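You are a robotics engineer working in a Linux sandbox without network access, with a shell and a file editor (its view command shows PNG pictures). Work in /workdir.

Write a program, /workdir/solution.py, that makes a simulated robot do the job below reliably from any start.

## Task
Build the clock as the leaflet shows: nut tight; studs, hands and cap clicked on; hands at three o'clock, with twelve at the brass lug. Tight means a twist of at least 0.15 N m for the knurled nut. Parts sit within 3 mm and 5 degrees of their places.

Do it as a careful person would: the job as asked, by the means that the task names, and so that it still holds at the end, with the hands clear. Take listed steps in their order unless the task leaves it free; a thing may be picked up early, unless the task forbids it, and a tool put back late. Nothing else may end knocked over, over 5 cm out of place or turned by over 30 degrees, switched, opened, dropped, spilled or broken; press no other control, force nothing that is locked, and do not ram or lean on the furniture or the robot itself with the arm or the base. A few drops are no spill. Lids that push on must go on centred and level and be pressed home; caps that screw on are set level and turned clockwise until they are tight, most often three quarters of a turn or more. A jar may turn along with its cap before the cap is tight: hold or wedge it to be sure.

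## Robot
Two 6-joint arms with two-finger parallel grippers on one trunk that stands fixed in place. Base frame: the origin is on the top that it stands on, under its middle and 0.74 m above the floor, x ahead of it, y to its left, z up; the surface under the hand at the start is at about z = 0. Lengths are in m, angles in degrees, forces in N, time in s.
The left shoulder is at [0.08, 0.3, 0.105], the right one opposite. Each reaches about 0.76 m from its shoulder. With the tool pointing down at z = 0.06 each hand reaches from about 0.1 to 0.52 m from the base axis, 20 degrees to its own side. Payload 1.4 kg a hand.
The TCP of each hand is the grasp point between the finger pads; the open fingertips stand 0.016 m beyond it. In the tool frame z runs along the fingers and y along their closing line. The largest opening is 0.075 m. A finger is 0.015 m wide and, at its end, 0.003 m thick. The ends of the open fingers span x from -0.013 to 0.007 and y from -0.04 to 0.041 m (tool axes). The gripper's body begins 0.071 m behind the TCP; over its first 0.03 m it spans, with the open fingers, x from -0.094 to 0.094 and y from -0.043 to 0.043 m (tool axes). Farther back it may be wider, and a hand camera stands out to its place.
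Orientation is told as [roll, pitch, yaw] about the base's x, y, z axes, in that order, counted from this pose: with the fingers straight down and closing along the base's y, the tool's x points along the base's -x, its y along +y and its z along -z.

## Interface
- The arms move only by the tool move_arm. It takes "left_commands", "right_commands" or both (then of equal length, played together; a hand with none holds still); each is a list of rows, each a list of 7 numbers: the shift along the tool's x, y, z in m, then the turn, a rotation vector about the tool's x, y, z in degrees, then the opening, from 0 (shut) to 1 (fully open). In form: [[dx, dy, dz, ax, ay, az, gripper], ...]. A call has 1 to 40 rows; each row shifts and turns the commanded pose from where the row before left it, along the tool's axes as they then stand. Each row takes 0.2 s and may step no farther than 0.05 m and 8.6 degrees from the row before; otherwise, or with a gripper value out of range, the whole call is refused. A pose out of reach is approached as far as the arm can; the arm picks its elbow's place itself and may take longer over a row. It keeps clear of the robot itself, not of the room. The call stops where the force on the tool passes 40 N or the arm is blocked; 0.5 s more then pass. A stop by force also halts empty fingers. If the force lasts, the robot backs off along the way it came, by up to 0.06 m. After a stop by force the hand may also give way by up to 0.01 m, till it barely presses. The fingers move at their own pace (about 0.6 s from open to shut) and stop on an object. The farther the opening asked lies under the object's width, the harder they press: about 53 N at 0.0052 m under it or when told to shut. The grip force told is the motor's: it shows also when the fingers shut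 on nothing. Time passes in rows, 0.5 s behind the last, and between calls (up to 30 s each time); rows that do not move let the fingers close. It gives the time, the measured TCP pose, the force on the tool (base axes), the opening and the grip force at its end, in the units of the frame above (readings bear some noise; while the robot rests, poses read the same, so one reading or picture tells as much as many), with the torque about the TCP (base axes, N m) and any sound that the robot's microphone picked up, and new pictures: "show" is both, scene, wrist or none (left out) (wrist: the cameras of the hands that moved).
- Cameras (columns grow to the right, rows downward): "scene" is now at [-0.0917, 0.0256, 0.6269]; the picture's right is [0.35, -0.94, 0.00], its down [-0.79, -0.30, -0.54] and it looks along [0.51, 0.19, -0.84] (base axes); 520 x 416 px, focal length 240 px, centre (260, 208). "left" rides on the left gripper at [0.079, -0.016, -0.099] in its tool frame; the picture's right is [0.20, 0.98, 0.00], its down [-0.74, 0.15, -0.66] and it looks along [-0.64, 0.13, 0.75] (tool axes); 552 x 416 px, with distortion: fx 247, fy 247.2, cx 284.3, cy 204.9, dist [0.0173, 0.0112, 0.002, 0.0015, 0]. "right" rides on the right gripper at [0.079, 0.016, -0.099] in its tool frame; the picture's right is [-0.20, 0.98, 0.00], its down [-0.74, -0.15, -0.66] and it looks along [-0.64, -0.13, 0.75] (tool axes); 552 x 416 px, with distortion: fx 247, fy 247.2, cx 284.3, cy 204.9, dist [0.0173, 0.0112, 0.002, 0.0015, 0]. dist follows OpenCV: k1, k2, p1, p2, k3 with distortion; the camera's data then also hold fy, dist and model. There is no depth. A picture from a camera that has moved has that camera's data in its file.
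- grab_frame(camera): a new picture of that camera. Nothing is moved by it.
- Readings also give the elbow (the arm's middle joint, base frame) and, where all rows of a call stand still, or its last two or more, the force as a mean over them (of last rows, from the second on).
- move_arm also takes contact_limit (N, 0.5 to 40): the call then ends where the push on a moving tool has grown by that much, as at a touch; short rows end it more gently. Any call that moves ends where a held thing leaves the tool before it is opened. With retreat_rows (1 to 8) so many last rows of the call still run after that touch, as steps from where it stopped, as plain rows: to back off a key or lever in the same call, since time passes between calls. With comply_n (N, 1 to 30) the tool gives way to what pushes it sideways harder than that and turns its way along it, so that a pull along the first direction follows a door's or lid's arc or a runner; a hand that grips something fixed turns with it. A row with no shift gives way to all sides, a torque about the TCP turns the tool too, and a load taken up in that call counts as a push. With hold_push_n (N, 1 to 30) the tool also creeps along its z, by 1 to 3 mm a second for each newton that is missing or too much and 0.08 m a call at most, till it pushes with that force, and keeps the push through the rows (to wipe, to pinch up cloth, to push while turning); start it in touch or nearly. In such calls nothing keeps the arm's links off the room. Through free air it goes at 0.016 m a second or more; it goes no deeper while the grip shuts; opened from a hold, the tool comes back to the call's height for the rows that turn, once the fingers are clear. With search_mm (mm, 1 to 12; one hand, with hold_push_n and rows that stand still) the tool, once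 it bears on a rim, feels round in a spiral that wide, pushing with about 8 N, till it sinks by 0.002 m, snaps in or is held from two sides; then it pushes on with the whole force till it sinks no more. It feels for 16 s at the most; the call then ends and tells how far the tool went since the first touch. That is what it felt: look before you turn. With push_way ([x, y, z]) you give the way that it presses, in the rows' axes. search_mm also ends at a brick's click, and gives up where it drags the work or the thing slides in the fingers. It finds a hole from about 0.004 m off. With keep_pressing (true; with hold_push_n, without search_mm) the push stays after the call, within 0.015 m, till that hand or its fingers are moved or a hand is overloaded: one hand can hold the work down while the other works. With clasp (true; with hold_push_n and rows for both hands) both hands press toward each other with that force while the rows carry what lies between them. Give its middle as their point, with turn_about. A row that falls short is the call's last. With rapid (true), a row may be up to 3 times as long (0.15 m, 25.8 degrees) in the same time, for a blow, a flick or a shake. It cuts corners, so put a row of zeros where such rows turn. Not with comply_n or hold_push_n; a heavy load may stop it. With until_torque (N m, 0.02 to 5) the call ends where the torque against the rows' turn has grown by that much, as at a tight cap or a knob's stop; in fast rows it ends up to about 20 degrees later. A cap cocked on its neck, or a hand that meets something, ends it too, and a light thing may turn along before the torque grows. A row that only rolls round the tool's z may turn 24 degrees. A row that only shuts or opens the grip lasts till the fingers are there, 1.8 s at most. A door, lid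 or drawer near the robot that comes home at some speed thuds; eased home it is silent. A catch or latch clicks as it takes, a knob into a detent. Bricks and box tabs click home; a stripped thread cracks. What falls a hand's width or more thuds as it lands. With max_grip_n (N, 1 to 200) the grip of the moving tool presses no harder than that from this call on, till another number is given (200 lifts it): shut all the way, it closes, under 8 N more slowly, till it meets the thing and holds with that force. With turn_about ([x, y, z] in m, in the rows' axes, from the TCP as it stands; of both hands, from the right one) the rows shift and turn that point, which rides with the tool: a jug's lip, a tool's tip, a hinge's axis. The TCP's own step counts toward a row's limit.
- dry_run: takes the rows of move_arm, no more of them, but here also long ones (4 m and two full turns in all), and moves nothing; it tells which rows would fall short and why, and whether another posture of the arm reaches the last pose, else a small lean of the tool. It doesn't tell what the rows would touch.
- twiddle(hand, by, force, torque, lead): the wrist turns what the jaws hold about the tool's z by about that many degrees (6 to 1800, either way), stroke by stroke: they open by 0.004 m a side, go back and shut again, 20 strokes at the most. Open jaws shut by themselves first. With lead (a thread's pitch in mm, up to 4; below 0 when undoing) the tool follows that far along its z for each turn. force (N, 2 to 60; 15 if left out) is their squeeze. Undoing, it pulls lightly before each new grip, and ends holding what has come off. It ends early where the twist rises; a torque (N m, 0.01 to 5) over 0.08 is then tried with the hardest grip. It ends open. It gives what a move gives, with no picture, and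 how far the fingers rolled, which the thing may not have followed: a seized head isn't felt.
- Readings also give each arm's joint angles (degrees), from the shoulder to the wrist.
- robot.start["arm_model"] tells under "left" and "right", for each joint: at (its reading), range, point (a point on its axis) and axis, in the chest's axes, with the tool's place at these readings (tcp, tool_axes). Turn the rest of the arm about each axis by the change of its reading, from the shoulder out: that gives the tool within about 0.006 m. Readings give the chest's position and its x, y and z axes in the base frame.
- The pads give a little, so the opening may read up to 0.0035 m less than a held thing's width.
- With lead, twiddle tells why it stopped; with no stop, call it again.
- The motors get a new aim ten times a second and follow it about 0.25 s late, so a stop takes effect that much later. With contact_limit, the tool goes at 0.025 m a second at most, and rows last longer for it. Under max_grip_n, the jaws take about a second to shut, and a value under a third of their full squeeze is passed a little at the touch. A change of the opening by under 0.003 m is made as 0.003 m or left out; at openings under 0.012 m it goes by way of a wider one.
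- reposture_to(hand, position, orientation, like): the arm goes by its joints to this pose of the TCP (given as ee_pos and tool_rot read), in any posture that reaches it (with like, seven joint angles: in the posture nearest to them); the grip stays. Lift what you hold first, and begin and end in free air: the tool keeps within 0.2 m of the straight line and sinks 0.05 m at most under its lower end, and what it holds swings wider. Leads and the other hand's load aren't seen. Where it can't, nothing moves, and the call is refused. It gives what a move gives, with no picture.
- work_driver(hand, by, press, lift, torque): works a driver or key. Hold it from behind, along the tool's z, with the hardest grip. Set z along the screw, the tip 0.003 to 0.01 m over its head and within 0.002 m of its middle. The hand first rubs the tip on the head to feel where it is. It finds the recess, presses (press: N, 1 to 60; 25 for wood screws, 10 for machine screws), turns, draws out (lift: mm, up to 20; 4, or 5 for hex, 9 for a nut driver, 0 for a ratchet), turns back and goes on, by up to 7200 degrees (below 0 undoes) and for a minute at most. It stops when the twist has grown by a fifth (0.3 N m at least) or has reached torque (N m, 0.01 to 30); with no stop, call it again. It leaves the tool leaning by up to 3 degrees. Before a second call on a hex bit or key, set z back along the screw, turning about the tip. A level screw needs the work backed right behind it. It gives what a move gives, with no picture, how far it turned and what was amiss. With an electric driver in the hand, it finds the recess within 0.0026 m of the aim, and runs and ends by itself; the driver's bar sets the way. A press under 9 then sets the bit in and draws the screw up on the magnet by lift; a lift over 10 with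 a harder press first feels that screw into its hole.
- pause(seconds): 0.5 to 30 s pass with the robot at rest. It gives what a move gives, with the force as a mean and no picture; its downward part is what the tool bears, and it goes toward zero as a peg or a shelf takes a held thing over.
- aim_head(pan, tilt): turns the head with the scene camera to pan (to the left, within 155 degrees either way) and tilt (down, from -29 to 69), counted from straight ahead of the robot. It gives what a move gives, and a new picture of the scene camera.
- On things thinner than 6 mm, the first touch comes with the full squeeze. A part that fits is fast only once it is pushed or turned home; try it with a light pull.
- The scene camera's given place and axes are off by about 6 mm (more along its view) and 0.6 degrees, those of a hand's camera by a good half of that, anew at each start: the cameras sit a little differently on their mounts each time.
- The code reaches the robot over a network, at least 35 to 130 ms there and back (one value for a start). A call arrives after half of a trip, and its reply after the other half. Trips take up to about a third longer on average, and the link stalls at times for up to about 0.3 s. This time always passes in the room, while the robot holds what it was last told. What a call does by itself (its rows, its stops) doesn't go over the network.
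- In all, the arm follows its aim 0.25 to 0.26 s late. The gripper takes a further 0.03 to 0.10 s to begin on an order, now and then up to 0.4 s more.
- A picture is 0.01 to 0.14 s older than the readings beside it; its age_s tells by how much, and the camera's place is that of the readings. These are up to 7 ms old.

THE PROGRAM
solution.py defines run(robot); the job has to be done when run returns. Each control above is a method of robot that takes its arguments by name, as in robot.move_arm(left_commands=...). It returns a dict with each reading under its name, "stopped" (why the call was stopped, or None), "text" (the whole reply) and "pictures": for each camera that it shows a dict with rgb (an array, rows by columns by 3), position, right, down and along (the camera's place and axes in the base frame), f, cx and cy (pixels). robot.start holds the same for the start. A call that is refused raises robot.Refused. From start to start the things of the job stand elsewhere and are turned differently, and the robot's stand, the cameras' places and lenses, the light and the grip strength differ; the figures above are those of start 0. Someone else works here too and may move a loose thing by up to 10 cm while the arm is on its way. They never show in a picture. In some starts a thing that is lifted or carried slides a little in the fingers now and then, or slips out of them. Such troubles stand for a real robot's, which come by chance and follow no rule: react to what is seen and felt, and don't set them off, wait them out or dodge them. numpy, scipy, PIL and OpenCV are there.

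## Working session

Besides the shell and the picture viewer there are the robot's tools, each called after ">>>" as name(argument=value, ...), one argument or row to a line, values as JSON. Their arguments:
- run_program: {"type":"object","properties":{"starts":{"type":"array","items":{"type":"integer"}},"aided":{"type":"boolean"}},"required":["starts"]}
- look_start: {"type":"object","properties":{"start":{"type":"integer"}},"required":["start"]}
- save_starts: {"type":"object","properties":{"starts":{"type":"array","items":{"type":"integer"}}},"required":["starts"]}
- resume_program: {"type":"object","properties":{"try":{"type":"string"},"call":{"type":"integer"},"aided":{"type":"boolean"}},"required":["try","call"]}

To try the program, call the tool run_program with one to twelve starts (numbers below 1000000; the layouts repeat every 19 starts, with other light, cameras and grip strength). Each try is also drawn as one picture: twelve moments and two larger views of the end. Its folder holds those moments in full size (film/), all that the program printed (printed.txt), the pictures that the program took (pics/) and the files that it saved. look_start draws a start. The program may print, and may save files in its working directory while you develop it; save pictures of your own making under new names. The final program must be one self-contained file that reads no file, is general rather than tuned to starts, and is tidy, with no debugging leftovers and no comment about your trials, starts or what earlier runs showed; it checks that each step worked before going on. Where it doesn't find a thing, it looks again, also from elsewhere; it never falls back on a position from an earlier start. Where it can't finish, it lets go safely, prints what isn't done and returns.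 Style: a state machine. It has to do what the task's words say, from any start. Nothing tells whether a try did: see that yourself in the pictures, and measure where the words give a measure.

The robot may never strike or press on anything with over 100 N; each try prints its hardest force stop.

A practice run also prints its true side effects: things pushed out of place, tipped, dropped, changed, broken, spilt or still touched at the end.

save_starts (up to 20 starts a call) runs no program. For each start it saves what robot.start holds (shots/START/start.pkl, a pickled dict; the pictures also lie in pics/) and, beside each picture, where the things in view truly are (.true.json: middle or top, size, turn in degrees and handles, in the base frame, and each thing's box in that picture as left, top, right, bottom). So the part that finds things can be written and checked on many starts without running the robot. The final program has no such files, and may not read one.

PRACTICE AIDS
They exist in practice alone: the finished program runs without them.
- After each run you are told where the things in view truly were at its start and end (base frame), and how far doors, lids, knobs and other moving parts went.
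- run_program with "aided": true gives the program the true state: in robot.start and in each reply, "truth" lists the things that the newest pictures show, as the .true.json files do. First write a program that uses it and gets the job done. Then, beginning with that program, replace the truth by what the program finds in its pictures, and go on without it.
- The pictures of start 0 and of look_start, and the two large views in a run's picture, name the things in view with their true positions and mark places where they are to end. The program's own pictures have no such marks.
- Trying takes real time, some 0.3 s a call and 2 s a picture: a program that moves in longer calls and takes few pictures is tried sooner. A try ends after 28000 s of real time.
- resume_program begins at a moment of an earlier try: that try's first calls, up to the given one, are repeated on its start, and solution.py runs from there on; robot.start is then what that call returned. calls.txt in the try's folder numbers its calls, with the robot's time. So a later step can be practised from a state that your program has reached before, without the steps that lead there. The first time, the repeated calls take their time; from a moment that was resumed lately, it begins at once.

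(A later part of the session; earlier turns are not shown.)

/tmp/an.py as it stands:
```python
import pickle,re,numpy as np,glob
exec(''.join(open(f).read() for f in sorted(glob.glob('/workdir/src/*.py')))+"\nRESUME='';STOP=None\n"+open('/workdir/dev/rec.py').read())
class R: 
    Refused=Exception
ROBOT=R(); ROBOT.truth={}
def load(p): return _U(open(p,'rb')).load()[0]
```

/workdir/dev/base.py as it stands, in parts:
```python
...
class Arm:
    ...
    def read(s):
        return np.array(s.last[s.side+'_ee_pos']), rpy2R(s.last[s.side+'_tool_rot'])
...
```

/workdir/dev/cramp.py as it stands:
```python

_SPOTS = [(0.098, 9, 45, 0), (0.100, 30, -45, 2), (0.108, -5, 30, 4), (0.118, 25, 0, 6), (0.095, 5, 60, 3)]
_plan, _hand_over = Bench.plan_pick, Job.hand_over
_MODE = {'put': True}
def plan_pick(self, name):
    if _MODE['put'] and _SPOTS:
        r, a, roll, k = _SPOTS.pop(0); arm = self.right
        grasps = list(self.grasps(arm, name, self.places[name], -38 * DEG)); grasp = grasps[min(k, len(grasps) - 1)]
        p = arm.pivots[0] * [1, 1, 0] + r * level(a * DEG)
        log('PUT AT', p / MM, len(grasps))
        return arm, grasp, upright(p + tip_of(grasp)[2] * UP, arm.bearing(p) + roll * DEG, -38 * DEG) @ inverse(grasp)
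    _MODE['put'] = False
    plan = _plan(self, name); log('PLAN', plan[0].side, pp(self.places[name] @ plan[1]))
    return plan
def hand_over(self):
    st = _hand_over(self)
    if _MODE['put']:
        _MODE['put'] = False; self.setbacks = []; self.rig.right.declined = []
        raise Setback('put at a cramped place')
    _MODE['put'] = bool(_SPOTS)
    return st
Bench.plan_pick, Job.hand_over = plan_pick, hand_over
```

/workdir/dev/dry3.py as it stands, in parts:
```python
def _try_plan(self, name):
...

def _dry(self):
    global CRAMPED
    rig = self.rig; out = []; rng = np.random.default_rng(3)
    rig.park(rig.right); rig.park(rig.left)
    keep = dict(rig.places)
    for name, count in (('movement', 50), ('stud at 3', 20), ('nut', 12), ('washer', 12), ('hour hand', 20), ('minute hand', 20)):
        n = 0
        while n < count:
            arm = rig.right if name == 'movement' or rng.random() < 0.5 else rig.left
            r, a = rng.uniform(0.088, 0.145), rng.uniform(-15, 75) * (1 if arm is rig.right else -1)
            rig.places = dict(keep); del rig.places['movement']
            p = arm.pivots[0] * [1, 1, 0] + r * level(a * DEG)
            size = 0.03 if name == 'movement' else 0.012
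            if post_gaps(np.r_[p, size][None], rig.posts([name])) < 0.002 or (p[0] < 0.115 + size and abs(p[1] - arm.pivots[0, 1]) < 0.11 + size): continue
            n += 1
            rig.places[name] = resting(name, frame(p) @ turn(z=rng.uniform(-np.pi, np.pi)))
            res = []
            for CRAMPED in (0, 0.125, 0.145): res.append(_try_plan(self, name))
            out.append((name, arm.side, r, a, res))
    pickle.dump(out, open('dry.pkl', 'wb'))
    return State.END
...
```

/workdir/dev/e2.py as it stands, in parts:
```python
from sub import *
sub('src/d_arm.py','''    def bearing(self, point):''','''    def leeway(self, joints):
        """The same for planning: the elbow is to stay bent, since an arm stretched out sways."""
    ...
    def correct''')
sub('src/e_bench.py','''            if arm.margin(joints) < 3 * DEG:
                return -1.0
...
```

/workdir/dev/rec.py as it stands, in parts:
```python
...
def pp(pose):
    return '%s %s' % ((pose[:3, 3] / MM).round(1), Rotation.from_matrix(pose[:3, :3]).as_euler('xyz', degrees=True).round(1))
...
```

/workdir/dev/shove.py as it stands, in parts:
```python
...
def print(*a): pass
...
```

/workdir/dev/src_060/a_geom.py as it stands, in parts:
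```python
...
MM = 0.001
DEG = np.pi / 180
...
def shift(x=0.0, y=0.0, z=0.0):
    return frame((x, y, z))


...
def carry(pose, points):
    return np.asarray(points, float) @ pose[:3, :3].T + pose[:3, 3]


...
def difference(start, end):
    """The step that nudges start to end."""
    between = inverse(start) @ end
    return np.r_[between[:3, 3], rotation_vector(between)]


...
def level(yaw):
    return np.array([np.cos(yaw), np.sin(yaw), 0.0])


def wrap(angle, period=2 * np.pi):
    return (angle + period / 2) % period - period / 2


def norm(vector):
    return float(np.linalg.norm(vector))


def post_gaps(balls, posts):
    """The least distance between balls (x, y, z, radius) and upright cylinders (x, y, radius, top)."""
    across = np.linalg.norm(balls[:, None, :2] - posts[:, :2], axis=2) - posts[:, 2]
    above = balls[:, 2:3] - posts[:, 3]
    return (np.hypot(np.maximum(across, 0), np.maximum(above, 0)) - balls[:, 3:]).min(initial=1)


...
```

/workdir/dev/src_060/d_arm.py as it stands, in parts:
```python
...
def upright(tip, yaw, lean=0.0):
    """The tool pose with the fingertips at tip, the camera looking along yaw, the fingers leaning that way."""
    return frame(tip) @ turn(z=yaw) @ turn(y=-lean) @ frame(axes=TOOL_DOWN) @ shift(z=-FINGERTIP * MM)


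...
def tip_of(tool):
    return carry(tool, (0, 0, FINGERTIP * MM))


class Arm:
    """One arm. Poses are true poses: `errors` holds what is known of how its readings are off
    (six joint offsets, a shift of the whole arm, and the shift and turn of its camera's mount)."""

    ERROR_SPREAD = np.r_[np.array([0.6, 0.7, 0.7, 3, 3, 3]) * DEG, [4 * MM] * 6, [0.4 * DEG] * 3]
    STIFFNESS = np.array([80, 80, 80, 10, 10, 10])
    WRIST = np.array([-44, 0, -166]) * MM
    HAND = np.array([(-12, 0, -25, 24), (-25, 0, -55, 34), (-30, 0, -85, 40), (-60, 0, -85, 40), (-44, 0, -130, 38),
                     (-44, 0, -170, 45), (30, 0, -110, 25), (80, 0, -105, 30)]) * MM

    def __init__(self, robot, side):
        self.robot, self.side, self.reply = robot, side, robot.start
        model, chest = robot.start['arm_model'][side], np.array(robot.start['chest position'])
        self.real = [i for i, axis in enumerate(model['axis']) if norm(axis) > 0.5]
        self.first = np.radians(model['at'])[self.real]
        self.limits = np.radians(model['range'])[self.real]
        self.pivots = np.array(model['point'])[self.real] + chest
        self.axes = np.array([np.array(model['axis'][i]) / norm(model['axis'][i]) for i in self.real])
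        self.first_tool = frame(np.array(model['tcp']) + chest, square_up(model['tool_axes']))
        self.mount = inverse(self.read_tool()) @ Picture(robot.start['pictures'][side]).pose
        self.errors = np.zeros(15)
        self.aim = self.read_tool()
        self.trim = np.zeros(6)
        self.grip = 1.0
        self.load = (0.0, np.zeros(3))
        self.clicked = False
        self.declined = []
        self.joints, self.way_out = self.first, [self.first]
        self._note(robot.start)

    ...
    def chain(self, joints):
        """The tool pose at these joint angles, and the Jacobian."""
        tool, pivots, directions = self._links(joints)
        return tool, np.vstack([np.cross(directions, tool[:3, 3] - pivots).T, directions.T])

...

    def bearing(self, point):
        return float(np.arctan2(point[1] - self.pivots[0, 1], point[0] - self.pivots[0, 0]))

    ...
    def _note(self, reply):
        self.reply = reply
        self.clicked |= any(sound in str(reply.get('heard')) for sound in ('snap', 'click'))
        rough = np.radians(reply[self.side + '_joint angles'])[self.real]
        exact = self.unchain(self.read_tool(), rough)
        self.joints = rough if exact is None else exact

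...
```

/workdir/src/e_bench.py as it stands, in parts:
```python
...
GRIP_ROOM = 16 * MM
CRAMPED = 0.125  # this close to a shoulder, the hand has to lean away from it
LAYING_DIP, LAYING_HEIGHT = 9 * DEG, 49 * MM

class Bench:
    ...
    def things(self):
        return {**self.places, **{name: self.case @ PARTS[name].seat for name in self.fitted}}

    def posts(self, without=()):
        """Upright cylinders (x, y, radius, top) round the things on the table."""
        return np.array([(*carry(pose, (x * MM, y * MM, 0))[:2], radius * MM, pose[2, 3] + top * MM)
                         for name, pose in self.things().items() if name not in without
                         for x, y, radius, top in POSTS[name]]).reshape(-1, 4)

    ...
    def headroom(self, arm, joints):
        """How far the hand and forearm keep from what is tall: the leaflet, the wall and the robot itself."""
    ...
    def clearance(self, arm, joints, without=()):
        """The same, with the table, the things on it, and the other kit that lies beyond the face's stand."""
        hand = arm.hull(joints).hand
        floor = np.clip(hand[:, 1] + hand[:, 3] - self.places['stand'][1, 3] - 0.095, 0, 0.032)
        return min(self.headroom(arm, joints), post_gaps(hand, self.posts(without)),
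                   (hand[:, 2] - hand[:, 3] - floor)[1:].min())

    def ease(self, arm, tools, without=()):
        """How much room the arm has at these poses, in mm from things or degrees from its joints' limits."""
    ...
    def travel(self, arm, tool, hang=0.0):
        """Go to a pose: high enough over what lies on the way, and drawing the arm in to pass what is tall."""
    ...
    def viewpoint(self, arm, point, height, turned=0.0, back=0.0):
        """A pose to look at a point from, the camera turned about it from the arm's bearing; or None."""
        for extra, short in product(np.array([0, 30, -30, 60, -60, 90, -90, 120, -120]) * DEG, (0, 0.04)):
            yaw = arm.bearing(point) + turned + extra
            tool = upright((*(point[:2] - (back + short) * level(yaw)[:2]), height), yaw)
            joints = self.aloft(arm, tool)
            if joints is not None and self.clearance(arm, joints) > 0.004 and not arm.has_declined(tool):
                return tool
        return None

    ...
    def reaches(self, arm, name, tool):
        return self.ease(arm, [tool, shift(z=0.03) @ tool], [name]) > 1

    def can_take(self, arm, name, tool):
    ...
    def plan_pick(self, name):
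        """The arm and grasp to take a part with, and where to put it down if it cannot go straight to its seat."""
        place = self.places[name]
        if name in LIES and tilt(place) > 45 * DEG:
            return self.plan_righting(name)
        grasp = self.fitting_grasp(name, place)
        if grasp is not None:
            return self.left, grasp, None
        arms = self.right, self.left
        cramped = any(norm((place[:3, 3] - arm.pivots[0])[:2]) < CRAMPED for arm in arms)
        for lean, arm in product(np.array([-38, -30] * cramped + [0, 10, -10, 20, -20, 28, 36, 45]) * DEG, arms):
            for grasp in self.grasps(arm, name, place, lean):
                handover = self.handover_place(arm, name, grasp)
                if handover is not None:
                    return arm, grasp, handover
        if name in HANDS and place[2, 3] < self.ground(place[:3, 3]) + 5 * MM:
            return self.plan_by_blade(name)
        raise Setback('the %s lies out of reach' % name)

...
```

>>> resume_program(
  try="061_start148",
  call=41,
  aided=true,
)

```text
start 148: the program ran to its end; ended at 238 s after 79 calls; force stops 0; side effects: none; picture: runs/064_start148/film.png
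truly, at the start (base frame, m): clock movement middle [0.163, -0.226, 0.027], turned 16.0 degrees; poured clock face middle [0.283, 0.364, 0.034], turned -103.0 degrees; washer middle [0.329, -0.009, 0.018], turned -102.0 degrees; knurled nut middle [0.317, -0.068, 0.019], turned -102.0 degrees; hour hand middle [0.289, -0.008, 0.019], turned -102.0 degrees; minute hand middle [0.233, -0.081, 0.019], turned -12.0 degrees; clock case middle [0.307, 0.15, 0.021], turned -90.0 degrees; long frame rail middle [0.282, 0.505, 0.011], turned 0.0 degrees; clock leaflet middle [0.563, 0.092, 0.133], turned -81.0 degrees; short frame rail middle [0.282, 0.554, 0.011], turned 0.0 degrees; peg board middle [0.26, -0.056, 0.01], turned -102.0 degrees; long frame rail middle [0.282, 0.603, 0.011], turned 0.0 degrees; short frame rail middle [0.282, 0.652, 0.011], turned 0.0 degrees
truly, at the end (base frame, m): clock movement middle [0.144, 0.128, 0.027], turned 100.0 degrees; poured clock face middle [0.283, 0.364, 0.034], turned -103.0 degrees; washer middle [0.329, -0.009, 0.018], turned -102.0 degrees; knurled nut middle [0.317, -0.068, 0.019], turned -102.0 degrees; hour stud middle [0.204, -0.022, 0.022], turned -102.0 degrees; hour stud middle [0.195, -0.065, 0.022], turned -102.0 degrees; hour stud middle [0.187, -0.108, 0.022], turned -102.0 degrees; hour hand middle [0.289, -0.008, 0.019], turned -102.0 degrees; minute hand middle [0.233, -0.081, 0.019], turned -12.0 degrees; centre cap middle [0.305, -0.126, 0.021], turned -102.0 degrees; clock case middle [0.307, 0.151, 0.021], turned -91.0 degrees; long frame rail middle [0.282, 0.505, 0.011], turned 0.0 degrees; short frame rail middle [0.282, 0.554, 0.011], turned 0.0 degrees; long frame rail middle [0.282, 0.603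, 0.011], turned 0.0 degrees; short frame rail middle [0.282, 0.652, 0.011], turned 0.0 degrees; peg board middle [0.26, -0.056, 0.01], turned -102.0 degrees
Setback: put at a cramped place.
Setback: the right hand was stopped in row 14 (right hand): the arm was blocked (arm near the robot's body).
Setback: the right hand cannot reach the place.
Setback: the right hand was stopped in row 14 (right hand): the arm was blocked (arm near the robot's body).
       ~~~~~~~^^^^^^^^^^^^^^^^^^^^^^^^^^^^^^^^^^^^^^^^^^^^^^^^
  File "solution.py", line 1557, in run
    state = getattr(self, state.name.lower())()
  File "solution.py", line 1654, in pick
    arm, grasp, self.target = rig.plan_pick(name)
                              ~~~~~~~~~~~~~^^^^^^
  File "solution.py", line 2138, in plan_pick
    grasps = list(self.grasps(arm, name, self.places[name], -38 * DEG)); grasp = grasps[min(k, len(grasps) - 1)]
                                                                                 ~~~~~~^^^^^^^^^^^^^^^^^^^^^^^^^
IndexError: list index out of range
```

```bash
cd /workdir && cp dev/final_060.py solution.py && grep -v "settle\|^\[[0-9]*\] *scan" runs/064_start148/log.txt | cut -c1-250 | head -90
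```

```text
[41] ===== PICK movement t=107
[41] PUT AT [ 156.89 -284.57    0.  ] 9
[41] travel right via 0 room 0.00 height 70.09
[43] see movement 0.83 234 [-0.55  3.95 -0.11  0.01  0.    0.05] T<[ 193. -280.   27.] 15.0 0 [ 0. 53.]>
[47] see movement 0.78 283 [ 1.41  0.69 -0.23 -0.01  0.01  0.33] T<[ 193. -280.   27.] 15.0 0 [ 0. 53.]>
[48] grip right tip [ 188.2 -284.2   21.1] F [-0.7, 0.2, 0.5] T [0.03, -0.04, 0.01] open 8.3 29.10
[49] grip right tip [ 188.2 -284.2   21.1] F [0.7, -0.4, 0.2] T [0.02, -0.04, 0.01] open 8.3 29.70
[50] see movement 0.82 251 [ 0.15  0.66 -0.07 -0.25 -0.05  0.03] T<[ 192. -282.   27.] 15.0 1 [ 0. 54.]>
[50] held [-11.3  -0.1  32.9] [144.2 -13.9  71.9]
[51] ===== HAND_OVER movement t=118
[51] travel right via 0 room -0.22 height 67.11
[53]    touch 0.00 0.12 [0.7, 0.6, 0.2]
[54]    touch 2.00 2.04 [-0.2, 0.0, 0.8]
[55]    touch 4.00 3.92 [-0.7, 0.7, 1.9]
[56]    touch 6.00 5.72 [0.0, 0.2, 2.7]
[56] put right tip [ 157.1 -284.8   23. ] F [0.0, 0.2, 2.7] T [-0.03, -0.07, 0.02] open 8.3 29.80
[59] SETBACK movement put at a cramped place
[59] ===== RECOVER movement t=130
[59] recover right tip [ 156.1 -286.7   67.7] F [-0.4, -0.3, -1.0] T [0.0, -0.02, 0.01] open 26.3 0.10
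[60] TRUTH movement [([0.164, -0.283, 0.027], 75.0, 0, [0.0, 0.053])]
[63] travel right via 0 room -2.12 height 70.00
[65] ===== FIND movement t=137
[65] travel right via 0 room 0.00 height 70.00
[66]   ~ move_arm stopped in row 14 (right hand): the arm was blocked (arm near the robot's body); the commanded pose is now the measured one
[66] SETBACK movement the right hand was stopped in row 14 (right hand): the arm was blocked (arm near the robot's body)
[66] ===== RECOVER movement t=142
[66] recover right tip [ 169.9 -289.4   99.7] F [0.7, 0.0, -0.3] T [-0.01, -0.02, 0.01] open 74.9 0.00
[67] TRUTH movement [([0.164, -0.283, 0.027], 75.0, 0, [0.0, 0.053])]
[70] travel right via 0 room 0.00 height 70.00
[72] ===== FIND movement t=148
[72] travel left via 0 room 0.00 height 55.00
[74] movement 0.27 0.30 [247.4 331.7  23.1] [   6.1    7.6 -129.1]
[74] find movement 0.27 [276.6 343.7   0. ] [  0.    0.  112.5] T<[ 164. -283.   27.] 75.0 0 [ 0. 53.]>
[74] travel left via 0 room 0.00 height 55.00
[75] travel right via 0 room 0.00 height 70.00
[77] movement 0.81 0.81 [ 158.6 -289.4    2.2] [  1.1  -0.9 163.5]
[77] find movement 0.81 [ 159.6 -289.7    0.3] [  0.    0.  163.6] T<[ 164. -283.   27.] 75.0 0 [ 0. 53.]>
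[77] ===== PICK movement t=161
[77] PLAN right [ 158.6 -280.5   33.1] [180.  -38.  -84.1]
[77] travel right via 1 room 0.00 height 70.31
[78]   ~ move_arm right hand out of reach, approached as far as the arm can: row 28 (row 28: the arm would meet the robot's body; short by 0.004 m and 4.0 degrees)
[78] SETBACK movement the right hand cannot reach the place
[78] ===== RECOVER movement t=170
[78] recover right tip [ 160.2 -284.4   74.1] F [-0.3, -1.9, -0.6] T [-0.03, -0.03, 0.02] open 28.8 0.20
[79] TRUTH movement [([0.164, -0.283, 0.027], 75.0, 0, [0.0, 0.053])]
[82] travel right via 0 room 0.00 height 70.31
[84] ===== FIND movement t=178
[84] travel right via 0 room 0.00 height 70.31
[85]   ~ move_arm stopped in row 14 (right hand): the arm was blocked (arm near the robot's body); the commanded pose is now the measured one
[85] SETBACK movement the right hand was stopped in row 14 (right hand): the arm was blocked (arm near the robot's body)
[85] ===== RECOVER movement t=183
[85] recover right tip [ 171.5 -290.2  101.2] F [0.3, -0.6, -0.5] T [-0.04, -0.01, 0.02] open 74.9 0.00
[86] TRUTH movement [([0.164, -0.283, 0.027], 75.0, 0, [0.0, 0.053])]
[89] travel right via 0 room 0.00 height 70.31
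[91] ===== FIND movement t=190
[91] travel left via 0 room 0.00 height 55.00
[93] movement 0.25 0.31 [241.5 331.4  29.2] [   5.9  -14.1 -140.6]
[93] find movement 0.25 [261.7 327.    0. ] [  0.    0.  141.4] T<[ 164. -283.   27.] 75.0 0 [ 0. 53.]>
[93] travel left via 0 room 0.00 height 55.00
[94] travel right via 0 room 0.00 height 70.31
[95]   ~ move_arm right hand out of reach, approached as far as the arm can: row 13 (row 13: the arm would meet the robot's body; short by 0.007 m and 4.0 degrees)
[96] movement 0.74 0.77 [ 161.3 -286.8   -1. ] [  0.9   1.1 163.7]
[96] find movement 0.74 [ 160.9 -286.9   -0.3] [  0.    0.  164.1] T<[ 164. -283.   27.] 75.0 0 [ 0. 53.]>
[96] ===== PICK movement t=204
[96] PLAN right [ 166.9 -291.5   33.6] [180.  -30.  142.4]
[96] travel right via 1 room 0.00 height 69.65
[98] see movement 0.84 230 [ 4.83  4.32 -0.03  0.01 -0.01 -0.15] T<[ 164. -283.   27.] 75.0 0 [ 0. 53.]>
[107] see movement 0.81 302 [ 1.79 -1.76  0.04  0.01 -0.02 -0.05] T<[ 163. -283.   27.] 74.0 0 [ 0. 53.]>
[108] grip right tip [ 153.8 -289.3   21.5] F [-0.8, -0.1, -0.2] T [0.0, 0.05, 0.02] open 8.6 14.10
[109] grip right tip [ 153.8 -289.4   21.5] F [-1.6, 0.0, -0.1] T [0.01, 0.05, -0.01] open 7.9 60.30
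[110] see movement 0.84 243 [ 0.29 -0.21  0.21 -0.    0.42  0.71] T<[ 161. -283.   28.] 75.0 2 [ 0. 55.]>
[110] held [-8.7  0.1 34.1] [-167.5  -27.6  -25.6]
[111] ===== HAND_OVER movement t=224
[111] travel right via 0 room 0.00 height 78.93
[113]    touch 0.00 0.14 [0.4, 0.6, 0.5]
[114]    touch 2.00 0.14 [0.5, 1.3, 0.8]
[115]    touch 4.00 1.85 [0.0, 0.7, 0.3]
[116]    touch 6.00 3.46 [0.4, 1.0, 2.3]
[117]    touch 8.00 5.35 [0.6, 1.4, 2.7]
[117] put right tip [139.9 129.8  20.3] F [0.6, 1.4, 2.7] T [-0.1, 0.0, 0.05] open 7.9 60.30
[120] ===== EXAMINE movement t=238
[120] ===== PICK movement t=238
[120] Traceback (most recent call last):
  File "solution.py", line 2230, in run
    job, st, _BASE[0], known = _U(open(RESUME, 'rb')).load(); ROBOT.truth = {**known, **ROBOT.truth}; job.run(State[{'TURN_FACE': 'CHECK_FACE'}.get(st, st)])
                                                                                                      ~~~~~~~^^^^^^^^^^^^^^^^^^^^^^^^^^^^^^^^^^^^^^^^^^^^^^^^
  File "solution.py", line 1557, in run
    state = getattr(self, state.name.lower())()
  File "solution.py", line 1654, in pick
    arm, grasp, self.target = rig.plan_pick(name)
```

```bash
cd /workdir && python - <<'EOF'
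def sub(p,old,new):
    s=open(p).read(); assert s.count(old)==1,(p,old,s.count(old)); open(p,'w').write(s.replace(old,new))
sub('src/e_bench.py',"CRAMPED = 0.125  # this close to a shoulder, the hand has to lean away from it\n","")
sub('src/e_bench.py',"""        arms = self.right, self.left
        cramped = any(norm((place[:3, 3] - arm.pivots[0])[:2]) < CRAMPED for arm in arms)
""","""        arms = self.right, self.left
        cramped = any(arm.cramped(place[:3, 3]) for arm in arms)
""")
sub('src/e_bench.py',"""            tool = upright((*(point[:2] - (back + short) * level(yaw)[:2]), height), yaw)
""","""            tip = (*(point[:2] - (back + short) * level(yaw)[:2]), height)
            tool = upright(tip, yaw, -35 * DEG * arm.cramped(point))
""")
sub('src/d_arm.py',"""    def bearing(self, point):
""","""    def cramped(self, point):
        \"\"\"Whether a point is so close to the shoulder that the hand has to lean away from it.\"\"\"
        return norm((point - self.pivots[0])[:2]) < 0.12

    def bearing(self, point):
""")
sub('dev/cramp.py',"""        grasps = list(self.grasps(arm, name, self.places[name], -38 * DEG)); grasp""","""        lean = next(l for l in (-38, -34, -30, -25, -20) if list(self.grasps(arm, name, self.places[name], l * DEG)))
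        grasps = list(self.grasps(arm, name, self.places[name], lean * DEG)); grasp""")
sub('dev/cramp.py',"roll * DEG, -38 * DEG)","roll * DEG, lean * DEG)")
sub('dev/cramp.py',"[(0.098, 9, 45, 0), (0.100, 30, -45, 2), (0.108, -5, 30, 4), (0.118, 25, 0, 6), (0.095, 5, 60, 3)]","[(0.098, 9, 45, 0), (0.103, 30, -50, 0), (0.108, -5, 45, 1), (0.116, 25, -30, 1), (0.1, 5, 55, 2)]")
EOF
python - <<'EOF'
import glob,json,numpy as np
rs={}
for f in sorted(glob.glob('/workdir/shots/*/**/*scene*.true.json',recursive=True)):
    t=json.load(open(f)); t=t if isinstance(t,list) else t.get('things',t)
    for x in t:
        if x['name']=='clock movement':
            c=np.array(x.get('centre') or x.get('middle')); y=np.radians(x['yaw']+90); p=c[:2]+0.004*np.array([np.cos(y),np.sin(y)])
            rs[int(f.split('/')[3].replace('start',''))]=round(1000*np.linalg.norm(p-[0.06,-0.3]))
print(sorted(rs.items()))
EOF
STOP="job.name=='face'" RESUME=/workdir/runs/061_start148/ck_41_PICK.pkl dev/build.sh dev/cramp.py
```

```text
[(0, 436), (1, 479), (2, 452), (3, 551), (4, 378), (5, 497), (6, 458), (7, 365), (8, 459), (9, 270), (10, 348), (11, 535), (12, 497), (13, 211), (14, 513), (15, 128), (16, 446), (17, 390), (18, 421)]
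```

>>> resume_program(
  try="061_start148",
  call=41,
  aided=true,
)

```text
start 148: the program ran to its end; ended at 554 s after 311 calls; force stops 0; side effects: none; picture: runs/065_start148/film.png
truly, at the start (base frame, m): clock movement middle [0.163, -0.226, 0.027], turned 16.0 degrees; poured clock face middle [0.283, 0.364, 0.034], turned -103.0 degrees; washer middle [0.329, -0.009, 0.018], turned -102.0 degrees; knurled nut middle [0.317, -0.068, 0.019], turned -102.0 degrees; hour hand middle [0.289, -0.008, 0.019], turned -102.0 degrees; minute hand middle [0.233, -0.081, 0.019], turned -12.0 degrees; clock case middle [0.307, 0.15, 0.021], turned -90.0 degrees; long frame rail middle [0.282, 0.505, 0.011], turned 0.0 degrees; clock leaflet middle [0.563, 0.092, 0.133], turned -81.0 degrees; short frame rail middle [0.282, 0.554, 0.011], turned 0.0 degrees; peg board middle [0.26, -0.056, 0.01], turned -102.0 degrees; long frame rail middle [0.282, 0.603, 0.011], turned 0.0 degrees; short frame rail middle [0.282, 0.652, 0.011], turned 0.0 degrees
truly, at the end (base frame, m): clock movement middle [0.282, 0.151, 0.037], turned -91.0 degrees; poured clock face middle [0.283, 0.364, 0.034], turned -103.0 degrees; washer middle [0.329, -0.009, 0.018], turned -101.0 degrees; knurled nut middle [0.317, -0.068, 0.019], turned -101.0 degrees; hour hand middle [0.288, -0.008, 0.019], turned -101.0 degrees; minute hand middle [0.233, -0.081, 0.019], turned -11.0 degrees; centre cap middle [0.305, -0.127, 0.021], turned -101.0 degrees; clock case middle [0.306, 0.151, 0.021], turned -91.0 degrees; peg board middle [0.26, -0.056, 0.01], turned -101.0 degrees; clock leaflet middle [0.563, 0.092, 0.133], turned -81.0 degrees; long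 frame rail middle [0.282, 0.505, 0.011], turned 0.0 degrees; short frame rail middle [0.282, 0.554, 0.011], turned 0.0 degrees
Setback: put at a cramped place.
Setback: the right hand was stopped in row 20 (right hand): the arm was blocked (arm near the robot's body).
Setback: put at a cramped place.
Setback: put at a cramped place.
Setback: put at a cramped place.
Setback: put at a cramped place.
```

```bash
cd /workdir && cp dev/final_060.py solution.py && grep  "PUT\|PLAN\|SETB\|~\|find mov\|put right\|grip right" runs/065_start148/log.txt | cut -c1-190 | head -70
```

```text
[41] PUT AT [ 156.89 -284.57    0.  ] 9
[48] grip right tip [ 187.7 -284.4   20.7] F [-0.2, 0.1, 0.9] T [-0.05, -0.01, 0.03] open 8.3 29.40
[49] grip right tip [ 187.7 -284.4   20.7] F [0.4, -0.1, 0.8] T [-0.03, -0.01, -0.02] open 8.3 29.70
[56] put right tip [ 157.  -284.6   22.2] F [0.0, 0.3, 3.6] T [-0.01, -0.1, 0.03] open 8.3 30.10
[59] SETBACK movement put at a cramped place
[67] find movement 0.24 [260.5 328.4  -0. ] [  0.    0.  142.6] T<[ 164. -283.   27.] 74.0 0 [ 0. 53.]>
[69]   ~ move_arm stopped in row 20 (right hand): the arm was blocked (arm near the robot's body); the commanded pose is now the measured one
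[69] SETBACK movement the right hand was stopped in row 20 (right hand): the arm was blocked (arm near the robot's body)
[77] find movement 0.22 [270. 330.   0.] [  0.    0.  -71.5] T<[ 164. -283.   27.] 74.0 0 [ 0. 53.]>
[80] find movement 0.80 [ 159.6 -285.3    0.3] [  0.    0.  164.2] T<[ 164. -283.   27.] 74.0 0 [ 0. 53.]>
[80] PLAN right [ 160.7 -276.1   33.1] [-180.   -38.   -96.7]
[92] grip right tip [ 158.8 -286.2   22.4] F [0.1, 0.2, 1.0] T [0.02, -0.03, 0.04] open 8.6 9.80
[93] grip right tip [ 158.8 -286.2   22.4] F [-0.7, 0.0, 1.6] T [-0.01, -0.09, -0.01] open 8.6 10.20
[102] put right tip [147.2 104.1  21. ] F [-0.4, -1.3, 3.2] T [-0.06, -0.17, -0.1] open 8.6 10.10
[105] PUT AT [ 149.3 -248.4    0. ] 1
[117] grip right tip [148.4 110.6  27.6] F [-0.4, -1.5, 9.8] T [-0.3, -0.84, -0.08] open 8.6 21.30
[118] grip right tip [148.4 110.6  27.7] F [-1.2, -0.9, 9.4] T [-0.3, -0.83, -0.03] open 8.6 20.80
[127] put right tip [ 145.6 -247.5   27.8] F [0.0, -1.0, 3.1] T [-0.04, 0.0, 0.03] open 8.6 20.20
[130] SETBACK movement put at a cramped place
[138] find movement 0.94 [ 148.8 -243.7    0.4] [ 0.   0.  59.3] T<[ 147. -245.   27.] -31.0 0 [ 0. 53.]>
[138] PLAN right [ 158.  -243.4   33.3] [ 180.   -38.  -177.7]
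[148] grip right tip [ 148.1 -248.8   21.3] F [-0.4, 0.0, -0.3] T [-0.02, -0.01, -0.01] open 8.6 14.70
[149] grip right tip [ 148.1 -248.9   21.3] F [0.7, 1.2, 0.4] T [-0.02, -0.01, -0.01] open 8.6 14.50
[157] put right tip [148.3 103.5  21.5] F [-0.5, -1.6, 3.0] T [-0.02, -0.17, -0.12] open 8.6 14.50
[160] PUT AT [ 167.69 -309.31    0.  ] 1
[172] grip right tip [147.7 110.2  27.8] F [0.8, -1.1, 9.0] T [-0.33, -0.92, -0.1] open 8.6 20.90
[173] grip right tip [147.7 110.2  27.8] F [0.4, -1.4, 9.6] T [-0.34, -0.91, -0.13] open 8.6 20.70
[181] put right tip [ 164.4 -309.1   28.5] F [-0.1, 0.5, 3.2] T [0.02, -0.04, 0.01] open 8.6 20.40
[184] SETBACK movement put at a cramped place
[191] find movement 0.24 [255.5 332.    0. ] [   0.     0.  -131.2] T<[ 167. -309.   27.] 6.0 0 [ 0. 53.]>
[194] find movement 0.85 [ 166.1 -310.     0.3] [ 0.   0.  96.7] T<[ 167. -309.   27.] 6.0 0 [ 0. 53.]>
[194] PLAN right [ 173.2 -304.1   33.1] [ 180.   -38.  -140.5]
[201] grip right tip [ 163.8 -311.5   21.5] F [0.5, -0.2, 0.9] T [-0.05, -0.07, 0.02] open 8.6 23.40
[202] grip right tip [ 163.8 -311.5   21.5] F [0.3, -0.3, 0.4] T [-0.03, -0.09, 0.01] open 8.6 23.10
[208] put right tip [147.1 105.   25.8] F [-0.4, -1.5, 3.1] T [-0.1, -0.51, -0.17] open 8.6 23.00
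[211] PUT AT [ 165.23 -250.88    0.  ] 1
[223] grip right tip [148.6 110.2  28.2] F [-0.4, -1.9, 9.6] T [-0.21, -1.01, -0.29] open 8.6 15.00
[224] grip right tip [149.  110.8  28.5] F [0.5, -0.2, 10.3] T [-0.36, -0.81, -0.02] open 7.9 60.40
[232] put right tip [ 163.4 -249.6   28.2] F [0.1, 0.1, 0.8] T [-0.05, -0.06, 0.01] open 7.9 60.10
[235] SETBACK movement put at a cramped place
[242] find movement 0.93 [ 168.6 -248.     0.2] [ 0.   0.  51.4] T<[ 166. -247.   27.] -38.0 0 [ 0. 53.]>
[242] PLAN right [ 168.6 -248.    36.2] [180.    0.  145.6]
[249] grip right tip [ 167.3 -251.1   21. ] F [-0.4, -1.4, 1.4] T [-0.1, 0.0, -0.01] open 8.3 34.10
[250] grip right tip [ 167.3 -251.2   21.1] F [-1.2, -0.8, 0.8] T [-0.02, 0.02, 0.03] open 8.3 34.20
[259] put right tip [144.  106.6  21.6] F [-0.3, 3.0, 2.9] T [-0.13, 0.05, -0.05] open 8.3 33.80
[262] PUT AT [ 159.72 -291.18    0.  ] 1
[274] grip right tip [147.9 109.3  28.4] F [-1.4, 0.2, 9.5] T [-0.27, -0.9, -0.03] open 8.6 20.10
[275] grip right tip [147.9 109.3  28.4] F [0.2, 0.7, 9.4] T [-0.28, -0.92, 0.02] open 8.6 19.00
[282] put right tip [ 157.7 -292.6   29.7] F [0.1, -0.7, 2.8] T [0.01, -0.07, 0.01] open 8.6 18.90
[285] SETBACK movement put at a cramped place
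[293] find movement 0.24 [260.1 329.    0.1] [  0.    0.  146.2] T<[ 162. -284.   27.] 175.0 0 [ 0. 53.]>
[296] find movement 0.92 [ 161.1 -291.9    0.1] [  0.    0.  -94.8] T<[ 162. -284.   27.] 175.0 0 [ 0. 53.]>
[296] PLAN right [ 167.1 -284.8   32.9] [-180.   -38.  -130.4]
[303] grip right tip [ 159.3 -293.8   21.4] F [0.0, -0.2, 0.9] T [-0.01, -0.03, 0.0] open 8.6 15.10
[304] grip right tip [ 159.3 -293.9   21.5] F [-0.8, -0.1, 1.2] T [-0.02, -0.06, 0.0] open 7.9 59.30
[312] put right tip [146.1 104.7  21.4] F [0.3, 0.0, 2.4] T [-0.08, -0.06, -0.03] open 7.9 60.30
[315] PLAN left [149.  105.6  18. ] [180.    0.    8.8]
```

View /workdir/runs/065_start148/film.png

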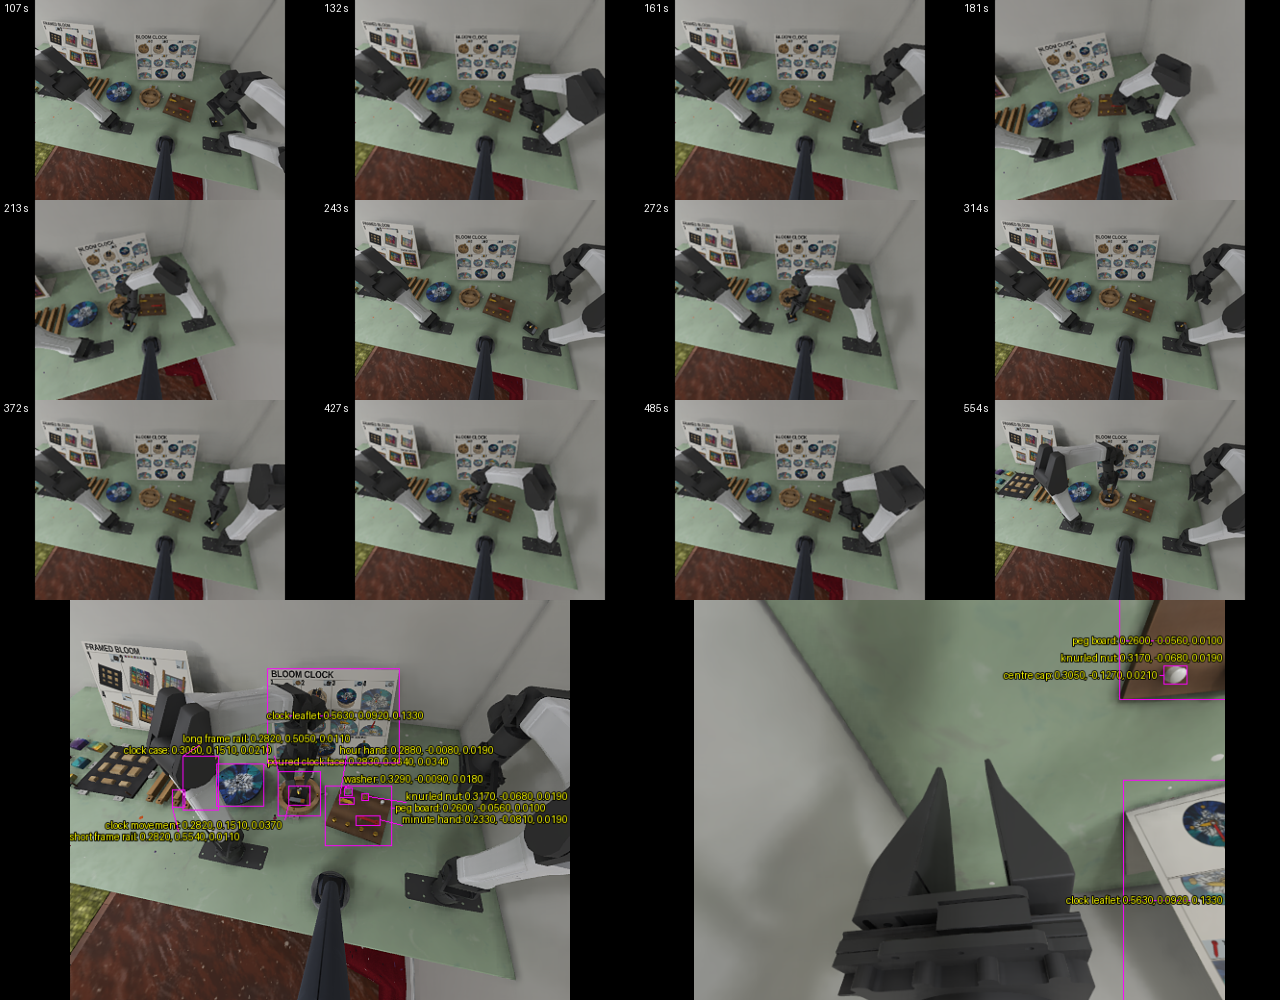

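```bash
cd /workdir && grep "^\[6[3-9]\]" runs/065_start148/log.txt | cut -c1-420 | grep -v "TRUTH" | sed 's/.*\(.movement.: [^l]*\).*/scan \1/' ; cat > /tmp/p3.py <<'EOF'
exec(open('/tmp/an.py').read())
rec=pickle.load(open('runs/065_start148/rec.pkl','rb'))
job=load(glob.glob('runs/065_start148/ck_105_PICK.pkl')[0]); rig=job.rig; arm=rig.right
for n in (69,80,92,102,117,157,172,208,312):
    rep=rec['calls'][n-rec['base']-1][2]; arm._note(rep); tool=arm.tool
    lean=-np.degrees(np.arcsin(tool[2,0])); roll=np.degrees(wrap(np.arctan2(tool[1,1],tool[0,1])-np.pi/2-arm.bearing(tool[:3,3])))
    pts=np.array([(-94,y,-71) for y in (-43,-21,0,21,43)])*MM
    w=carry(tool,pts)
    gaps=[post_gaps(np.r_[p,0][None],rig.posts(['movement']))/MM for p in w]
    print(n,(tip_of(tool)/MM).round(),'lean %.0f roll %.0f'%(lean,roll),'clear %.0f head %.0f'%(rig.clearance(arm,arm.joints,['movement'])/MM,rig.headroom(arm,arm.joints)/MM),np.round(gaps),(w[[0,-1]]/MM).round().tolist(), rep['right_ft_torque'])
print(pp(rig.case),pp(rig.places['board']))
EOF
python /tmp/p3.py
```

```text
[63] travel right via 0 room -2.85 height 70.00
scan 'movement': [(0.41, 246.0, 303.0), (0.41, 162.0, -282.0)], '
[65] ===== FIND movement t=138
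[65] travel left via 0 room 0.00 height 55.00
[67] movement 0.24 0.32 [246.6 333.5  18.2] [   5.2   -9.6 -140. ]
[67] find movement 0.24 [260.5 328.4  -0. ] [  0.    0.  142.6] T<[ 164. -283.   27.] 74.0 0 [ 0. 53.]>
[67] travel left via 0 room 0.00 height 55.00
[68] travel right via 0 room 0.00 height 70.00
[69]   ~ move_arm stopped in row 20 (right hand): the arm was blocked (arm near the robot's body); the commanded pose is now the measured one
[69] SETBACK movement the right hand was stopped in row 20 (right hand): the arm was blocked (arm near the robot's body)
[69] ===== RECOVER movement t=154
[69] recover right tip [ 166.6 -286.6   92.9] F [-0.7, 0.6, 0.3] T [0.01, 0.01, 0.03] open 74.9 0.10
69 [ 167. -287.   93.] lean -32 roll 79 clear 25 head 25 [103. 100. 102. 107. 116.] [[207.0, -161.0, 118.0], [121.0, -162.0, 115.0]] [0.01, 0.01, 0.03]Traceback (most recent call last):
  File "/tmp/p3.py", line 5, in <module>
    rep=rec['calls'][n-rec['base']-1][2]; arm._note(rep); tool=arm.tool
                                          ~~~~~~~~~^^^^^
  File "<string>", line 754, in _note
KeyError: 'right_joint angles'
```

```bash
cd /workdir && sed -i "s/rep=rec\['calls'\]\[n-rec\['base'\]-1\]\[2\]; arm/rep=[c[2] for c in rec['calls'][:n-rec['base']] if c[0]=='move_arm'][-1]; arm/" /tmp/p3.py && python /tmp/p3.py && python - <<'EOF'
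import pickle
rec=pickle.load(open('/workdir/runs/065_start148/rec.pkl','rb'))
c=rec['calls'][69-rec['base']-1]; print(len(c[1]['right_commands'])); print(c[2]['text'][:900])
EOF
```

```text
69 [ 167. -287.   93.] lean -32 roll 79 clear 25 head 25 [103. 100. 102. 107. 116.] [[207.0, -161.0, 118.0], [121.0, -162.0, 115.0]] [0.01, 0.01, 0.03]
80 [ 164. -288.   90.] lean -30 roll 59 clear 5 head 5 [119. 111. 105.  97.  93.] [[243.0, -184.0, 123.0], [163.0, -155.0, 110.0]] [0.01, 0.06, 0.01]
92 [ 159. -286.   22.] lean -38 roll 70 clear 11 head 11 [36. 32. 32. 37. 48.] [[217.0, -165.0, 31.0], [131.0, -155.0, 31.0]] [0.02, -0.03, 0.04]
102 [147. 104.  21.] lean -39 roll -105 clear 8 head 106 [21. 21. 26. 17.  2.] [[239.0, 7.0, 29.0], [280.0, 83.0, 29.0]] [-0.06, -0.17, -0.1]
117 [148. 111.  28.] lean -38 roll -104 clear 11 head 105 [22. 28. 31. 14.  0.] [[241.0, 13.0, 35.0], [281.0, 89.0, 39.0]] [-0.3, -0.84, -0.08]
157 [148. 103.  22.] lean -38 roll -103 clear 9 head 107 [24. 25. 30. 15.  0.] [[242.0, 8.0, 33.0], [281.0, 85.0, 32.0]] [-0.02, -0.17, -0.12]
172 [148. 110.  28.] lean -38 roll -103 clear 10 head 104 [23. 28. 29. 13.  2.] [[242.0, 15.0, 35.0], [280.0, 92.0, 39.0]] [-0.33, -0.92, -0.1]
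208 [147. 105.  26.] lean -38 roll -103 clear 12 head 105 [24. 28. 34. 16.  1.] [[241.0, 9.0, 36.0], [280.0, 86.0, 37.0]] [-0.1, -0.51, -0.17]
312 [146. 105.  21.] lean -39 roll -105 clear 9 head 105 [20. 22. 26. 18.  3.] [[237.0, 6.0, 30.0], [278.0, 82.0, 30.0]] [-0.08, -0.06, -0.03]
[286.5 151.    0. ] [ 0.  0. -1.] [259.8 -58.6   0. ] [   0.     0.  -102.3]
21
time_s: 153.5
left_ee_pos: [0.1389, 0.543, 0.1464]
left_tool_rot: [0.2, -4.9, 69.8]
left_force: [0.4, -0.8, 0.7]
left_ft_torque: [-0.01, -0.02, -0.03]
left_opening: 0.0749
left_finger_force: 0.1
left_joint angles: [-71.7, 1.6, 0.0, 97.4, 76.0, 90.0, -1.9]
left_elbow: [0.069, 0.3259, 0.3689]
right_ee_pos: [0.17, -0.2769, 0.1079]
right_tool_rot: [-4.4, 32.4, 88.2]
right_force: [-0.7, 0.6, 0.3]
right_ft_torque: [0.01, 0.01, 0.03]
right_opening: 0.0749
right_finger_force: 0.1
right_joint angles: [55.9, -10.6, 0.0, 131.4, 85.2, 110.5, -28.8]
right_elbow: [0.044, -0.3238, 0.3648]
right joints allow a turn about the tool's z of: [30.0, -20.0]
chest position: [0.0001, 0.0001, 0.1051]
chest axes: [[1.0, 0.0, 0.0], [0.0, 1.0, 0.0], [0.0, 0.0, 1.0]]
head pan, tilt: [10.1, 58.0]
stops so far: 1
stopped in row 20 (right hand): the arm was blocked (arm near the robot's body); the commanded pose is now
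```

```bash
cd /workdir && python - <<'EOF'
def sub(p,old,new):
    s=open(p).read(); assert s.count(old)==1,(p,old,s.count(old)); open(p,'w').write(s.replace(old,new))
sub('src/e_bench.py',"""            tip = (*(point[:2] - (back + short) * level(yaw)[:2]), height)
            tool = upright(tip, yaw, -35 * DEG * arm.cramped(point))
""","""            tool = upright((*(point[:2] - (back + short) * level(yaw)[:2]), height), yaw, lean)
""")
sub('src/e_bench.py',"""        for extra, short in product(np.array([0, 30,""","""        lean = 0.0
        if arm.cramped(point):
            point, lean = point + 0.045 * level(arm.bearing(point)), -30 * DEG
        for extra, short in product(np.array([0, 30,""")
sub('src/e_bench.py',"""        return self.ease(arm, [tool, shift(z=0.03) @ tool], [name]) > 1
""","""        \"\"\"Whether the arm can bring a part down to a pose, with the edge of the gripper's body clear of things.\"\"\"
        edge = np.c_[carry(tool, Arm.BODY_EDGE), np.zeros(len(Arm.BODY_EDGE))]
        return post_gaps(edge, self.posts([name])) > 0.01 and self.ease(arm, [tool, shift(z=0.03) @ tool], [name]) > 1
""")
sub('src/d_arm.py',"""
    def __init__(self, robot, side):
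""","""    BODY_EDGE = np.linspace((-94, -43, -71), (-94, 43, -71), 7) * MM

    def __init__(self, robot, side):
""")
sub('src/d_arm.py',"(80, 0, -105, 30)]) * MM\n","(80, 0, -105, 30)]) * MM\n")
s=open('dev/dry3.py').read()
s=s.replace("            for CRAMPED in (0, 0.125, 0.145): res.append(_try_plan(self, name))\n","            res.append(_try_plan(self, name)); res.append(_try_view(self, arm, p, *[(0.09, 0), (0.06, 0), (0.13, 75), (0.06, -100), (0.06, 100)][n % 5]))\n").replace("    global CRAMPED\n","")
s=s.replace("del rig.places['movement']\n","del rig.places['movement']\n            if name != 'movement': del rig.places['face']\n")
s=s.replace("def _dry(self):","""def _try_view(self, arm, p, height, turned):
    rig = self.rig; arm.declined = []
    tool = rig.viewpoint(arm, p, height, turned * DEG, 0.05 if abs(turned) == 100 else 0.01)
    if tool is None: return ['none']
    stops = []; arm.swing = lambda *q: stops.extend(q); way = arm.way_out
    try: rig.travel(arm, tool)
    finally: del arm.swing; arm.way_out = way
    js = [q for a, b in zip([arm.joints] + stops, stops) for q in np.linspace(a, b, 6)[1:]]
    aims = [arm.aim] + [arm.chain(q)[0] for q in js]
    rows = [[*map(float, d[:3]), *map(float, np.degrees(d[3:])), 1.0] for d in (difference(a, b) for a, b in zip(aims, aims[1:]))]
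    t = self.robot._r.dry_run(**{arm.side + '_commands': rows})['text']
    lean = -np.degrees(np.arcsin(tool[2, 0])); roll = np.degrees(wrap(np.arctan2(tool[1, 1], tool[0, 1]) - np.pi / 2 - arm.bearing(tool[:3, 3])))
    return ['h%d t%d %d/%d r%d' % (height * 1000, turned, round(lean), round(roll), 1000 * norm((tip_of(tool) - arm.pivots[0])[:2])), 'OK' if 'every row' in t else 'NO']

def _dry(self):""")
open('dev/dry3.py','w').write(s)
EOF
sed -n '/^class Arm/,/def __init__/p' src/d_arm.py; RESUME=/workdir/runs/061_start148/ck_41_PICK.pkl dev/build.sh dev/dry3.py
```

```text
class Arm:
    """One arm. Poses are true poses: `errors` holds what is known of how its readings are off
    (six joint offsets, a shift of the whole arm, and the shift and turn of its camera's mount)."""

    ERROR_SPREAD = np.r_[np.array([0.6, 0.7, 0.7, 3, 3, 3]) * DEG, [4 * MM] * 6, [0.4 * DEG] * 3]
    STIFFNESS = np.array([80, 80, 80, 10, 10, 10])
    WRIST = np.array([-44, 0, -166]) * MM
    HAND = np.array([(-12, 0, -25, 24), (-25, 0, -55, 34), (-30, 0, -85, 40), (-60, 0, -85, 40), (-44, 0, -130, 38),
                     (-44, 0, -170, 45), (30, 0, -110, 25), (80, 0, -105, 30)]) * MM
    BODY_EDGE = np.linspace((-94, -43, -71), (-94, 43, -71), 7) * MM

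    def __init__(self, robot, side):
```

>>> resume_program(
  try="061_start148",
  call=41,
)

```text
start 148: the program ran to its end; ended at 408 s after 345 calls; force stops 0; side effects: none; picture: runs/066_start148/film.png
truly, at the start (base frame, m): clock movement middle [0.163, -0.226, 0.027], turned 16.0 degrees; poured clock face middle [0.283, 0.364, 0.034], turned -103.0 degrees; washer middle [0.329, -0.009, 0.018], turned -102.0 degrees; knurled nut middle [0.317, -0.068, 0.019], turned -102.0 degrees; hour hand middle [0.289, -0.008, 0.019], turned -102.0 degrees; minute hand middle [0.233, -0.081, 0.019], turned -12.0 degrees; clock case middle [0.307, 0.15, 0.021], turned -90.0 degrees; long frame rail middle [0.282, 0.505, 0.011], turned 0.0 degrees; clock leaflet middle [0.563, 0.092, 0.133], turned -81.0 degrees; short frame rail middle [0.282, 0.554, 0.011], turned 0.0 degrees; peg board middle [0.26, -0.056, 0.01], turned -102.0 degrees; long frame rail middle [0.282, 0.603, 0.011], turned 0.0 degrees; short frame rail middle [0.282, 0.652, 0.011], turned 0.0 degrees
truly, at the end (base frame, m): clock movement middle [0.193, -0.28, 0.027], turned 15.0 degrees; poured clock face middle [0.283, 0.364, 0.034], turned -103.0 degrees; washer middle [0.329, -0.009, 0.018], turned -102.0 degrees; knurled nut middle [0.317, -0.068, 0.019], turned -102.0 degrees; hour hand middle [0.289, -0.008, 0.019], turned -102.0 degrees; minute hand middle [0.233, -0.081, 0.019], turned -12.0 degrees; centre cap middle [0.305, -0.126, 0.021], turned -102.0 degrees; long frame rail middle [0.282, 0.505, 0.011], turned 0.0 degrees; short frame rail middle [0.282, 0.554, 0.011], turned 0.0 degrees; long frame rail middle [0.282, 0.603, 0.011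], turned 0.0 degrees; short frame rail middle [0.282, 0.652, 0.011], turned 0.0 degrees; peg board middle [0.26, -0.056, 0.01], turned -102.0 degrees; back board middle [0.282, 0.83, 0.016], turned -90.0 degrees; clock case middle [0.307, 0.15, 0.021], turned -90.0 degrees
Not fitted: movement, face, washer, nut, stud at 12, stud at 3, stud at 6, stud at 9, hour hand, minute hand, cap.
What went wrong: the movement is not to be found.
```

```bash
cd /workdir && cp dev/final_060.py solution.py && python - <<'EOF'
import pickle,collections
o=pickle.load(open('runs/066_start148/dry.pkl','rb'))
c=collections.defaultdict(lambda:[0]*4)
for name,side,r,a,(p,v) in o:
    c[name][0]+=1; c[name][1]+=p[-1]=='OK'; c[name][2]+=len(p)-2 if p[-1]=='OK' else 0; c[name][3]+=v[-1]=='OK'
for k,v in c.items(): print(k,'n, plan ok, extra tries, view ok',v)
print('movement plans that are not first-time OK:')
for name,side,r,a,(p,v) in sorted(o,key=lambda x:x[2]):
    if name=='movement' and (p[-1]!='OK' or len(p)>2): print(side[0],'%.0f %.0f'%(r*1000,a),' '.join(p))
print('views not OK:')
for name,side,r,a,(p,v) in sorted(o,key=lambda x:x[2]):
    if v[-1]!='OK': print(name[:4],side[0],'%.0f %.0f'%(r*1000,a),' '.join(v),end='; ')
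EOF
```

```text
movement n, plan ok, extra tries, view ok [50, 45, 1, 48]
stud at 3 n, plan ok, extra tries, view ok [20, 13, 11, 20]
nut n, plan ok, extra tries, view ok [12, 5, 1, 11]
washer n, plan ok, extra tries, view ok [12, 6, 1, 11]
hour hand n, plan ok, extra tries, view ok [20, 6, 2, 19]
minute hand n, plan ok, extra tries, view ok [20, 8, 1, 19]
movement plans that are not first-time OK:
r 91 18 none
r 93 6 r-20/87 none
r 93 0 r-20/87 none
r 94 20 r-30/85 r-20/-87 none
r 95 12 r-30/85 none
r 121 -7 r0/-60 r0/60 OK
views not OK:
hour l 90 -2 h60 t100 -30/116 r152 NO; wash l 91 -7 h130 t75 -30/145 r174 NO; minu r 126 53 h60 t-100 0/-120 r143 NO; move r 128 4 h60 t100 0/60 r95 NO; nut r 129 -15 h60 t0 0/-83 r113 NO; move r 138 -10 h60 t100 0/58 r104 NO; 
```

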